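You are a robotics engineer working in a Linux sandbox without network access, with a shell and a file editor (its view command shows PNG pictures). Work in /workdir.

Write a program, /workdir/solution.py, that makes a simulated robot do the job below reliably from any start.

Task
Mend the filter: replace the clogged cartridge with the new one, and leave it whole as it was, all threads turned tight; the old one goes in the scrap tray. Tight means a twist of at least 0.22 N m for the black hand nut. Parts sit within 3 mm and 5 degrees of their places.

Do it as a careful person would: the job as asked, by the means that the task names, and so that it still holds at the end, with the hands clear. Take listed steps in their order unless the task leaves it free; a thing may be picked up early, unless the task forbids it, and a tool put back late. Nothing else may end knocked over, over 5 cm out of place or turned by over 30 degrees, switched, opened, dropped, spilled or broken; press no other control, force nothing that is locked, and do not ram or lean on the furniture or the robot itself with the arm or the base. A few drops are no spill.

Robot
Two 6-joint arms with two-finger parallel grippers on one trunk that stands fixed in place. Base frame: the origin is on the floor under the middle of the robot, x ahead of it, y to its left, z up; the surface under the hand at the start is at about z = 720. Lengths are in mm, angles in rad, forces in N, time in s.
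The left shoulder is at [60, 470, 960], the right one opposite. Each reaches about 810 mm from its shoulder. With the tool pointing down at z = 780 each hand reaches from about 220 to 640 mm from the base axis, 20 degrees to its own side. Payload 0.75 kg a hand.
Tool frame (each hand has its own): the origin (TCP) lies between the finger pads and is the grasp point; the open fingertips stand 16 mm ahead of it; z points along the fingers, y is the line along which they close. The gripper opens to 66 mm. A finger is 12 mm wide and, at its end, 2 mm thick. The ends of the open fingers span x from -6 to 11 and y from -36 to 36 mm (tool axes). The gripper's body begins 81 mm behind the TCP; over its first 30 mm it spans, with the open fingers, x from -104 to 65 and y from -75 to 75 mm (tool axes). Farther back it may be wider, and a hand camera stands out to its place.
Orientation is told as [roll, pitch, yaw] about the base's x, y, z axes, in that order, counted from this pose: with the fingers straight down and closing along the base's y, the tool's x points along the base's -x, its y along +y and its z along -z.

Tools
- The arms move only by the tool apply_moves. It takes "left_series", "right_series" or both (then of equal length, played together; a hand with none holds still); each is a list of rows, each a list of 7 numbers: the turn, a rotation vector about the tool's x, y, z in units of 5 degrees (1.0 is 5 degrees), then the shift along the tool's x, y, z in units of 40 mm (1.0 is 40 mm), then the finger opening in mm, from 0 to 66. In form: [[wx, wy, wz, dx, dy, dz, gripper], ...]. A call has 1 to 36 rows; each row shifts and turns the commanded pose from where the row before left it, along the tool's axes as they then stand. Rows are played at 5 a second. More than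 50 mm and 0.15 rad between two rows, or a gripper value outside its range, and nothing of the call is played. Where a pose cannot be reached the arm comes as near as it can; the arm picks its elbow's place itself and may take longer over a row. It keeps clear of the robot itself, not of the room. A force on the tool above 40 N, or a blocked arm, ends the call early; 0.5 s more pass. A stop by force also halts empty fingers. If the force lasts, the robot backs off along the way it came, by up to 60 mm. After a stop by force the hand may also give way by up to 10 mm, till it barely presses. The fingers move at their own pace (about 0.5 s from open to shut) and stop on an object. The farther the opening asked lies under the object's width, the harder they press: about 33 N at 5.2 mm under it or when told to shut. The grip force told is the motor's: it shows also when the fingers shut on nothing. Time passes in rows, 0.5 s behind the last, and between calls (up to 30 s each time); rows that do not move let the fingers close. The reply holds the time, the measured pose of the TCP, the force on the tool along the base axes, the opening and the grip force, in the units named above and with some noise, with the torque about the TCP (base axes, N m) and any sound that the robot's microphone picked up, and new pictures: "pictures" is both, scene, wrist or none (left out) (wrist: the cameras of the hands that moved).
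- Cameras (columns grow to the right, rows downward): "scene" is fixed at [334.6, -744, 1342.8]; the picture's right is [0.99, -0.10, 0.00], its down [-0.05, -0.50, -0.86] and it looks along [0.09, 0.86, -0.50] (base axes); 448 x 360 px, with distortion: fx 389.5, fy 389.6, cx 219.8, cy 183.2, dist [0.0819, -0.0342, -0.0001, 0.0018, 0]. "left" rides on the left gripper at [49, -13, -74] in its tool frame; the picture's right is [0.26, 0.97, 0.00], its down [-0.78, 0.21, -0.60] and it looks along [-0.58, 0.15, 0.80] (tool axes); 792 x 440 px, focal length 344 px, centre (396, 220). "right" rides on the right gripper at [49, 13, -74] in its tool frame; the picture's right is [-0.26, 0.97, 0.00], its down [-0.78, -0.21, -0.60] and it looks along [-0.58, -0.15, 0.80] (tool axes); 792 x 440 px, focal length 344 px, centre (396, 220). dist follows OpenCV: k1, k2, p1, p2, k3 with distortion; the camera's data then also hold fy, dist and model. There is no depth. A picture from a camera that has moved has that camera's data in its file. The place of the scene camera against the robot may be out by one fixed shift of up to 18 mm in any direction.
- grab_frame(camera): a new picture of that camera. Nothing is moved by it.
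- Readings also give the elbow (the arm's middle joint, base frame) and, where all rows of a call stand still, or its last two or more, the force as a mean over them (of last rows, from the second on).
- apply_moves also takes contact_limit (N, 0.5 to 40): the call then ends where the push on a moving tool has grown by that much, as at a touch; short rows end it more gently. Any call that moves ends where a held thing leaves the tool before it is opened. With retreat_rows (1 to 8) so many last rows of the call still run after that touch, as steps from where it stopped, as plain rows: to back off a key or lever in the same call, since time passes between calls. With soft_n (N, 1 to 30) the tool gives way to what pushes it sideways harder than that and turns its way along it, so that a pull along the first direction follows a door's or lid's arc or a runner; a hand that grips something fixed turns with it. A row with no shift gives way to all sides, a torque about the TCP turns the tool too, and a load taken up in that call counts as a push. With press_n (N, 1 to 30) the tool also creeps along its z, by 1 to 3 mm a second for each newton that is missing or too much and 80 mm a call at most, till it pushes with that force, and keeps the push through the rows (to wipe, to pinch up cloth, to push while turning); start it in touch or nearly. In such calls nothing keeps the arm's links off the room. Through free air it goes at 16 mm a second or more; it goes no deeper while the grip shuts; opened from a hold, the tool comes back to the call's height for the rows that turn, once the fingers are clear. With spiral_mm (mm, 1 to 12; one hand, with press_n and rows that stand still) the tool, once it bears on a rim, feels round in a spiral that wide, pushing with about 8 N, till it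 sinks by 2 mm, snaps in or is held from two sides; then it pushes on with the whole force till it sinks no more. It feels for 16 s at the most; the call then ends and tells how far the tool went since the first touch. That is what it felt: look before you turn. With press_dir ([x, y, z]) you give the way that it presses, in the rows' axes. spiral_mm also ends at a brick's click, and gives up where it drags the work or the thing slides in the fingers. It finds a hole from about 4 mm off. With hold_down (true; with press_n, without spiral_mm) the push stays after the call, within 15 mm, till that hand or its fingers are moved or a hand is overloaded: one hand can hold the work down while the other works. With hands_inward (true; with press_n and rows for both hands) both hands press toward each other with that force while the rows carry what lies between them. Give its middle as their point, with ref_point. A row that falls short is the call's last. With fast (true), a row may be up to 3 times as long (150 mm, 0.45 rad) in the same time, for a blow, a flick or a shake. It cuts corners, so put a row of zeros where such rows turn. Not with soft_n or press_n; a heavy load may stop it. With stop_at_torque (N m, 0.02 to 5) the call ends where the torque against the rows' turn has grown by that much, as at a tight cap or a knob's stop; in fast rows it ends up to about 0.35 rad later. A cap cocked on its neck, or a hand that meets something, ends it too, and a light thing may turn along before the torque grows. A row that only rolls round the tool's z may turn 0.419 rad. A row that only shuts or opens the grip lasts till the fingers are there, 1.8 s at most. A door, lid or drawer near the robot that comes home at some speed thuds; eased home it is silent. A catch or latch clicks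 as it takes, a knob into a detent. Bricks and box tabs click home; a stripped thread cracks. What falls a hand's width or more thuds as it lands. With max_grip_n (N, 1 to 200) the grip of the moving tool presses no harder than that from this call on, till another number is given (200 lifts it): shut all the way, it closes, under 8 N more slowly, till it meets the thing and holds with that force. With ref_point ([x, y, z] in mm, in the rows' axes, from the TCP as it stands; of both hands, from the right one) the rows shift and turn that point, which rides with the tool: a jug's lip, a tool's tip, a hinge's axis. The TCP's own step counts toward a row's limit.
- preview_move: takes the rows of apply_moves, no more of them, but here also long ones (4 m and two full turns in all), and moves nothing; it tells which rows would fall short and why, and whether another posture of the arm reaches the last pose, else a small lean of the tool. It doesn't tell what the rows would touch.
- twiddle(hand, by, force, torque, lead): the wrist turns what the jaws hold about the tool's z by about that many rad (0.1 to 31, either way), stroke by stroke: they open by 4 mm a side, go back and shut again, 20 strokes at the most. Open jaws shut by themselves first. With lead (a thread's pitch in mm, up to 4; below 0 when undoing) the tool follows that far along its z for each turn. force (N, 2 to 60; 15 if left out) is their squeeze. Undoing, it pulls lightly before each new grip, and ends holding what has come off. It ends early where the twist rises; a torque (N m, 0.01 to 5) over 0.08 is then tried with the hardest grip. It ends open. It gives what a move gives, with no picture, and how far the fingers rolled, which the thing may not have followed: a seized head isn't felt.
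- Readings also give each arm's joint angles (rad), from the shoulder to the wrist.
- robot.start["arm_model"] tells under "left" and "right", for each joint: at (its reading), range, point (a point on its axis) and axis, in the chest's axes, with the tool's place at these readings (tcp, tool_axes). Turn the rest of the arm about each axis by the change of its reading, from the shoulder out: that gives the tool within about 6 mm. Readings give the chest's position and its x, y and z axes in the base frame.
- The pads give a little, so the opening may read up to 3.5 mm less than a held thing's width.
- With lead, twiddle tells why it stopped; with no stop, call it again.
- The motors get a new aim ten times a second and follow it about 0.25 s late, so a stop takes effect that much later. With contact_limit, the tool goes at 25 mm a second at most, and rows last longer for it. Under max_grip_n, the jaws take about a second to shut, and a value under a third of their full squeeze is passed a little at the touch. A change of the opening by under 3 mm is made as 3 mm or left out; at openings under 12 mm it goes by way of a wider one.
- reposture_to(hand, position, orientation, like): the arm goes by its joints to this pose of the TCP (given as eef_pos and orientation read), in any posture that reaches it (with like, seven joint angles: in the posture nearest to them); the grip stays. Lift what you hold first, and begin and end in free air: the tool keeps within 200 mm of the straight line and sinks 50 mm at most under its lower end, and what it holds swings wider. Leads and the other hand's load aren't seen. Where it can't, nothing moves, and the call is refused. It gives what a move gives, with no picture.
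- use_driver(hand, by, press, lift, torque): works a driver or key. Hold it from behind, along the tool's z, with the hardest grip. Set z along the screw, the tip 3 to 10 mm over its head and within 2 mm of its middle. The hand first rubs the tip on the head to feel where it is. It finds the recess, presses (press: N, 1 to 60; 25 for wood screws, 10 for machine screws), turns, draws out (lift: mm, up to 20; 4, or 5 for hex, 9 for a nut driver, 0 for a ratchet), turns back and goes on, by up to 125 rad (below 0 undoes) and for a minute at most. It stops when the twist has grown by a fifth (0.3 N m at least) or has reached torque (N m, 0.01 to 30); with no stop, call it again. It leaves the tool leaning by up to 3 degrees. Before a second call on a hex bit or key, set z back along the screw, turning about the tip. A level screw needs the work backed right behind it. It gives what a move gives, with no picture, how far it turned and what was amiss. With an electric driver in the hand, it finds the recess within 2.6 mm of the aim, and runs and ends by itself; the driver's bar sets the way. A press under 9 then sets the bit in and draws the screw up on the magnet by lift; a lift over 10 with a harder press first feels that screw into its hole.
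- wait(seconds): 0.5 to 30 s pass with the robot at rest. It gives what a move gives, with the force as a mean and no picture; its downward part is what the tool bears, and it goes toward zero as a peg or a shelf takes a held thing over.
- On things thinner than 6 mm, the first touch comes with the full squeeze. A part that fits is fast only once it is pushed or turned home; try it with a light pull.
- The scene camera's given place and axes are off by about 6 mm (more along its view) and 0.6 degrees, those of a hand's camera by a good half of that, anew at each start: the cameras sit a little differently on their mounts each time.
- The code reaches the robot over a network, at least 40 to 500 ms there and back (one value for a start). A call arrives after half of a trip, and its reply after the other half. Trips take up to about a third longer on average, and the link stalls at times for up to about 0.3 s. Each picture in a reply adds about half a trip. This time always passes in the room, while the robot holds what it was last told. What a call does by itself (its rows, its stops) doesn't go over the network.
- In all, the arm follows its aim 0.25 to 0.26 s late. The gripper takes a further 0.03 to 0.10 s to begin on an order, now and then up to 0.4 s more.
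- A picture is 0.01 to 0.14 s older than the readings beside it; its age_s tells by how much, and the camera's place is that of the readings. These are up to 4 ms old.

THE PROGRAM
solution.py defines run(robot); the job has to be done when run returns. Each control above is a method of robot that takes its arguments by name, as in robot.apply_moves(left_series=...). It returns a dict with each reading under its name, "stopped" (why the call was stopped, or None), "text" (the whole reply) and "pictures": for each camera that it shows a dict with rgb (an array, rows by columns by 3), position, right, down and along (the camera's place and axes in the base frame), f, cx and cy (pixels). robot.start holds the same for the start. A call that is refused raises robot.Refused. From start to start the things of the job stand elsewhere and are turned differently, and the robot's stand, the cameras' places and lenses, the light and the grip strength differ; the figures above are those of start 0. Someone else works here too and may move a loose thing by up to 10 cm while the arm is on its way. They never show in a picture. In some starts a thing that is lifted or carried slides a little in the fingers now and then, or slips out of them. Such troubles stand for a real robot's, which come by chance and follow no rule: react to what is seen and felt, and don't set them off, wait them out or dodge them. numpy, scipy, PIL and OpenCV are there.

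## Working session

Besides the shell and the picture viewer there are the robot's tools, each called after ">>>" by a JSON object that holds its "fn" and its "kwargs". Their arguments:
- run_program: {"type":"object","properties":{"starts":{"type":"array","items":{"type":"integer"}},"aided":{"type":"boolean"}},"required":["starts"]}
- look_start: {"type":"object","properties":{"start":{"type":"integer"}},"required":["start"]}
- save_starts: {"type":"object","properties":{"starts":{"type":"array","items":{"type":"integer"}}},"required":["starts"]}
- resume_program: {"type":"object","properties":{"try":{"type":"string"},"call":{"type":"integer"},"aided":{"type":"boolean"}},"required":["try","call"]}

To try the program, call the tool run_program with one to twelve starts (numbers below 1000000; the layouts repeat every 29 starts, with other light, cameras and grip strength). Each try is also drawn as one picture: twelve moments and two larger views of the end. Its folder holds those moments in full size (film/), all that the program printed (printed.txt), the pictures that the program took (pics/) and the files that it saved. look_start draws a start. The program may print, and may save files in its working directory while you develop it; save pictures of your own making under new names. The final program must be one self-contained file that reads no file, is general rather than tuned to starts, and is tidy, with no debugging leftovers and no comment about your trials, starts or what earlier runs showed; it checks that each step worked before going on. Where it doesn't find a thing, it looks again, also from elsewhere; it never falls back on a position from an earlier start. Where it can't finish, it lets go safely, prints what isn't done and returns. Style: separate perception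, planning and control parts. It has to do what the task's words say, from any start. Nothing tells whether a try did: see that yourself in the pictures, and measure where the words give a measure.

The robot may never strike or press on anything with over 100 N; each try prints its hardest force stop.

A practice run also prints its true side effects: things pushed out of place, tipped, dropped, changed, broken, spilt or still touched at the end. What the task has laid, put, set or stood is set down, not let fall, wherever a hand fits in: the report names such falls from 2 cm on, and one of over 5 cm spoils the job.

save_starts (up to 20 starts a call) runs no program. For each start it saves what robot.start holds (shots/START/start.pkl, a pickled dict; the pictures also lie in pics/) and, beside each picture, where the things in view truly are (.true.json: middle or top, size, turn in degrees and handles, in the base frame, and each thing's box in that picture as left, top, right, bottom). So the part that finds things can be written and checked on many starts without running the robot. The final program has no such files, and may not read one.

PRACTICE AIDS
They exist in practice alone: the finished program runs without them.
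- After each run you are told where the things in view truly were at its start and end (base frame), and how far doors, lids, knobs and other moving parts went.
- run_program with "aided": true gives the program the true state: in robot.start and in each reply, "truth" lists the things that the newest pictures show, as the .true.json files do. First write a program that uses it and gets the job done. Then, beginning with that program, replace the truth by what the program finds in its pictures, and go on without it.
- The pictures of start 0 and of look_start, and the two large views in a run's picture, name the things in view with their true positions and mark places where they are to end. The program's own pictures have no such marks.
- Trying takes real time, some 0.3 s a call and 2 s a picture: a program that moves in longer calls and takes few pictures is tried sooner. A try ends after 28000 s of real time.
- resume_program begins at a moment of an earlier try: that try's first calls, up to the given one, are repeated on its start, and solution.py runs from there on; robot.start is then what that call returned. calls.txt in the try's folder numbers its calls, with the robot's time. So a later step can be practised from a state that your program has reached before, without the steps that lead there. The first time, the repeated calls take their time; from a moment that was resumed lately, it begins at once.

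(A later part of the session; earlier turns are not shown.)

View /workdir/runs/066_start600190/film.png

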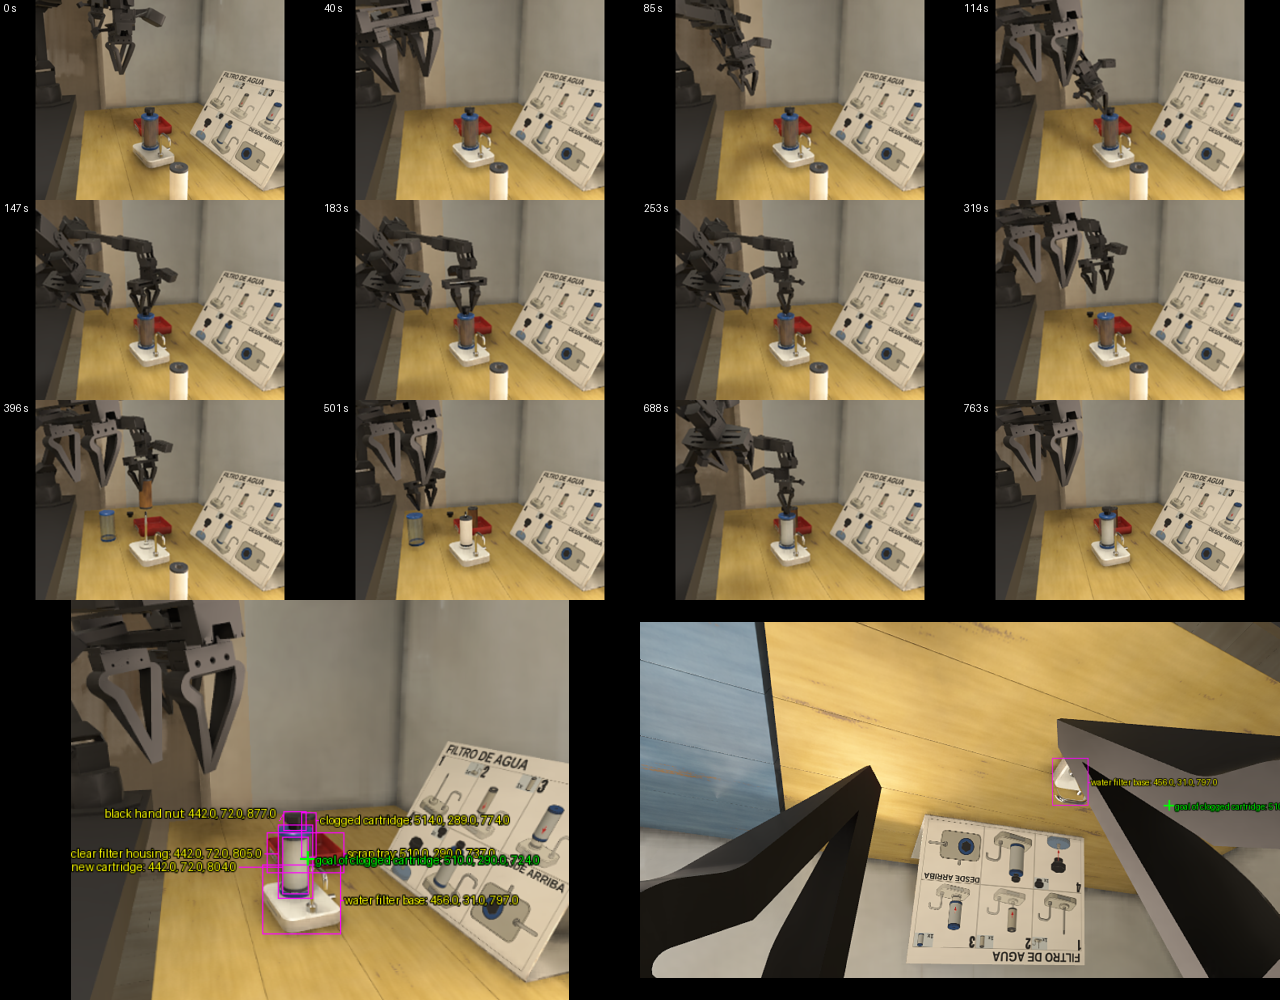

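```bash
cd /workdir; md5sum solution.py runs/066_start600190/solution.py; cat runs/066_start*/printed.txt | sort | uniq -c; grep -c "^def run" solution.py; grep -nE "open\(|pickle|truth" solution.py | wc -l
```

```text
5f9a79298fc76f0e0fec1cb98aeb0a25  solution.py
5f9a79298fc76f0e0fec1cb98aeb0a25  runs/066_start600190/solution.py
     12 The filter is mended.
1
0
```

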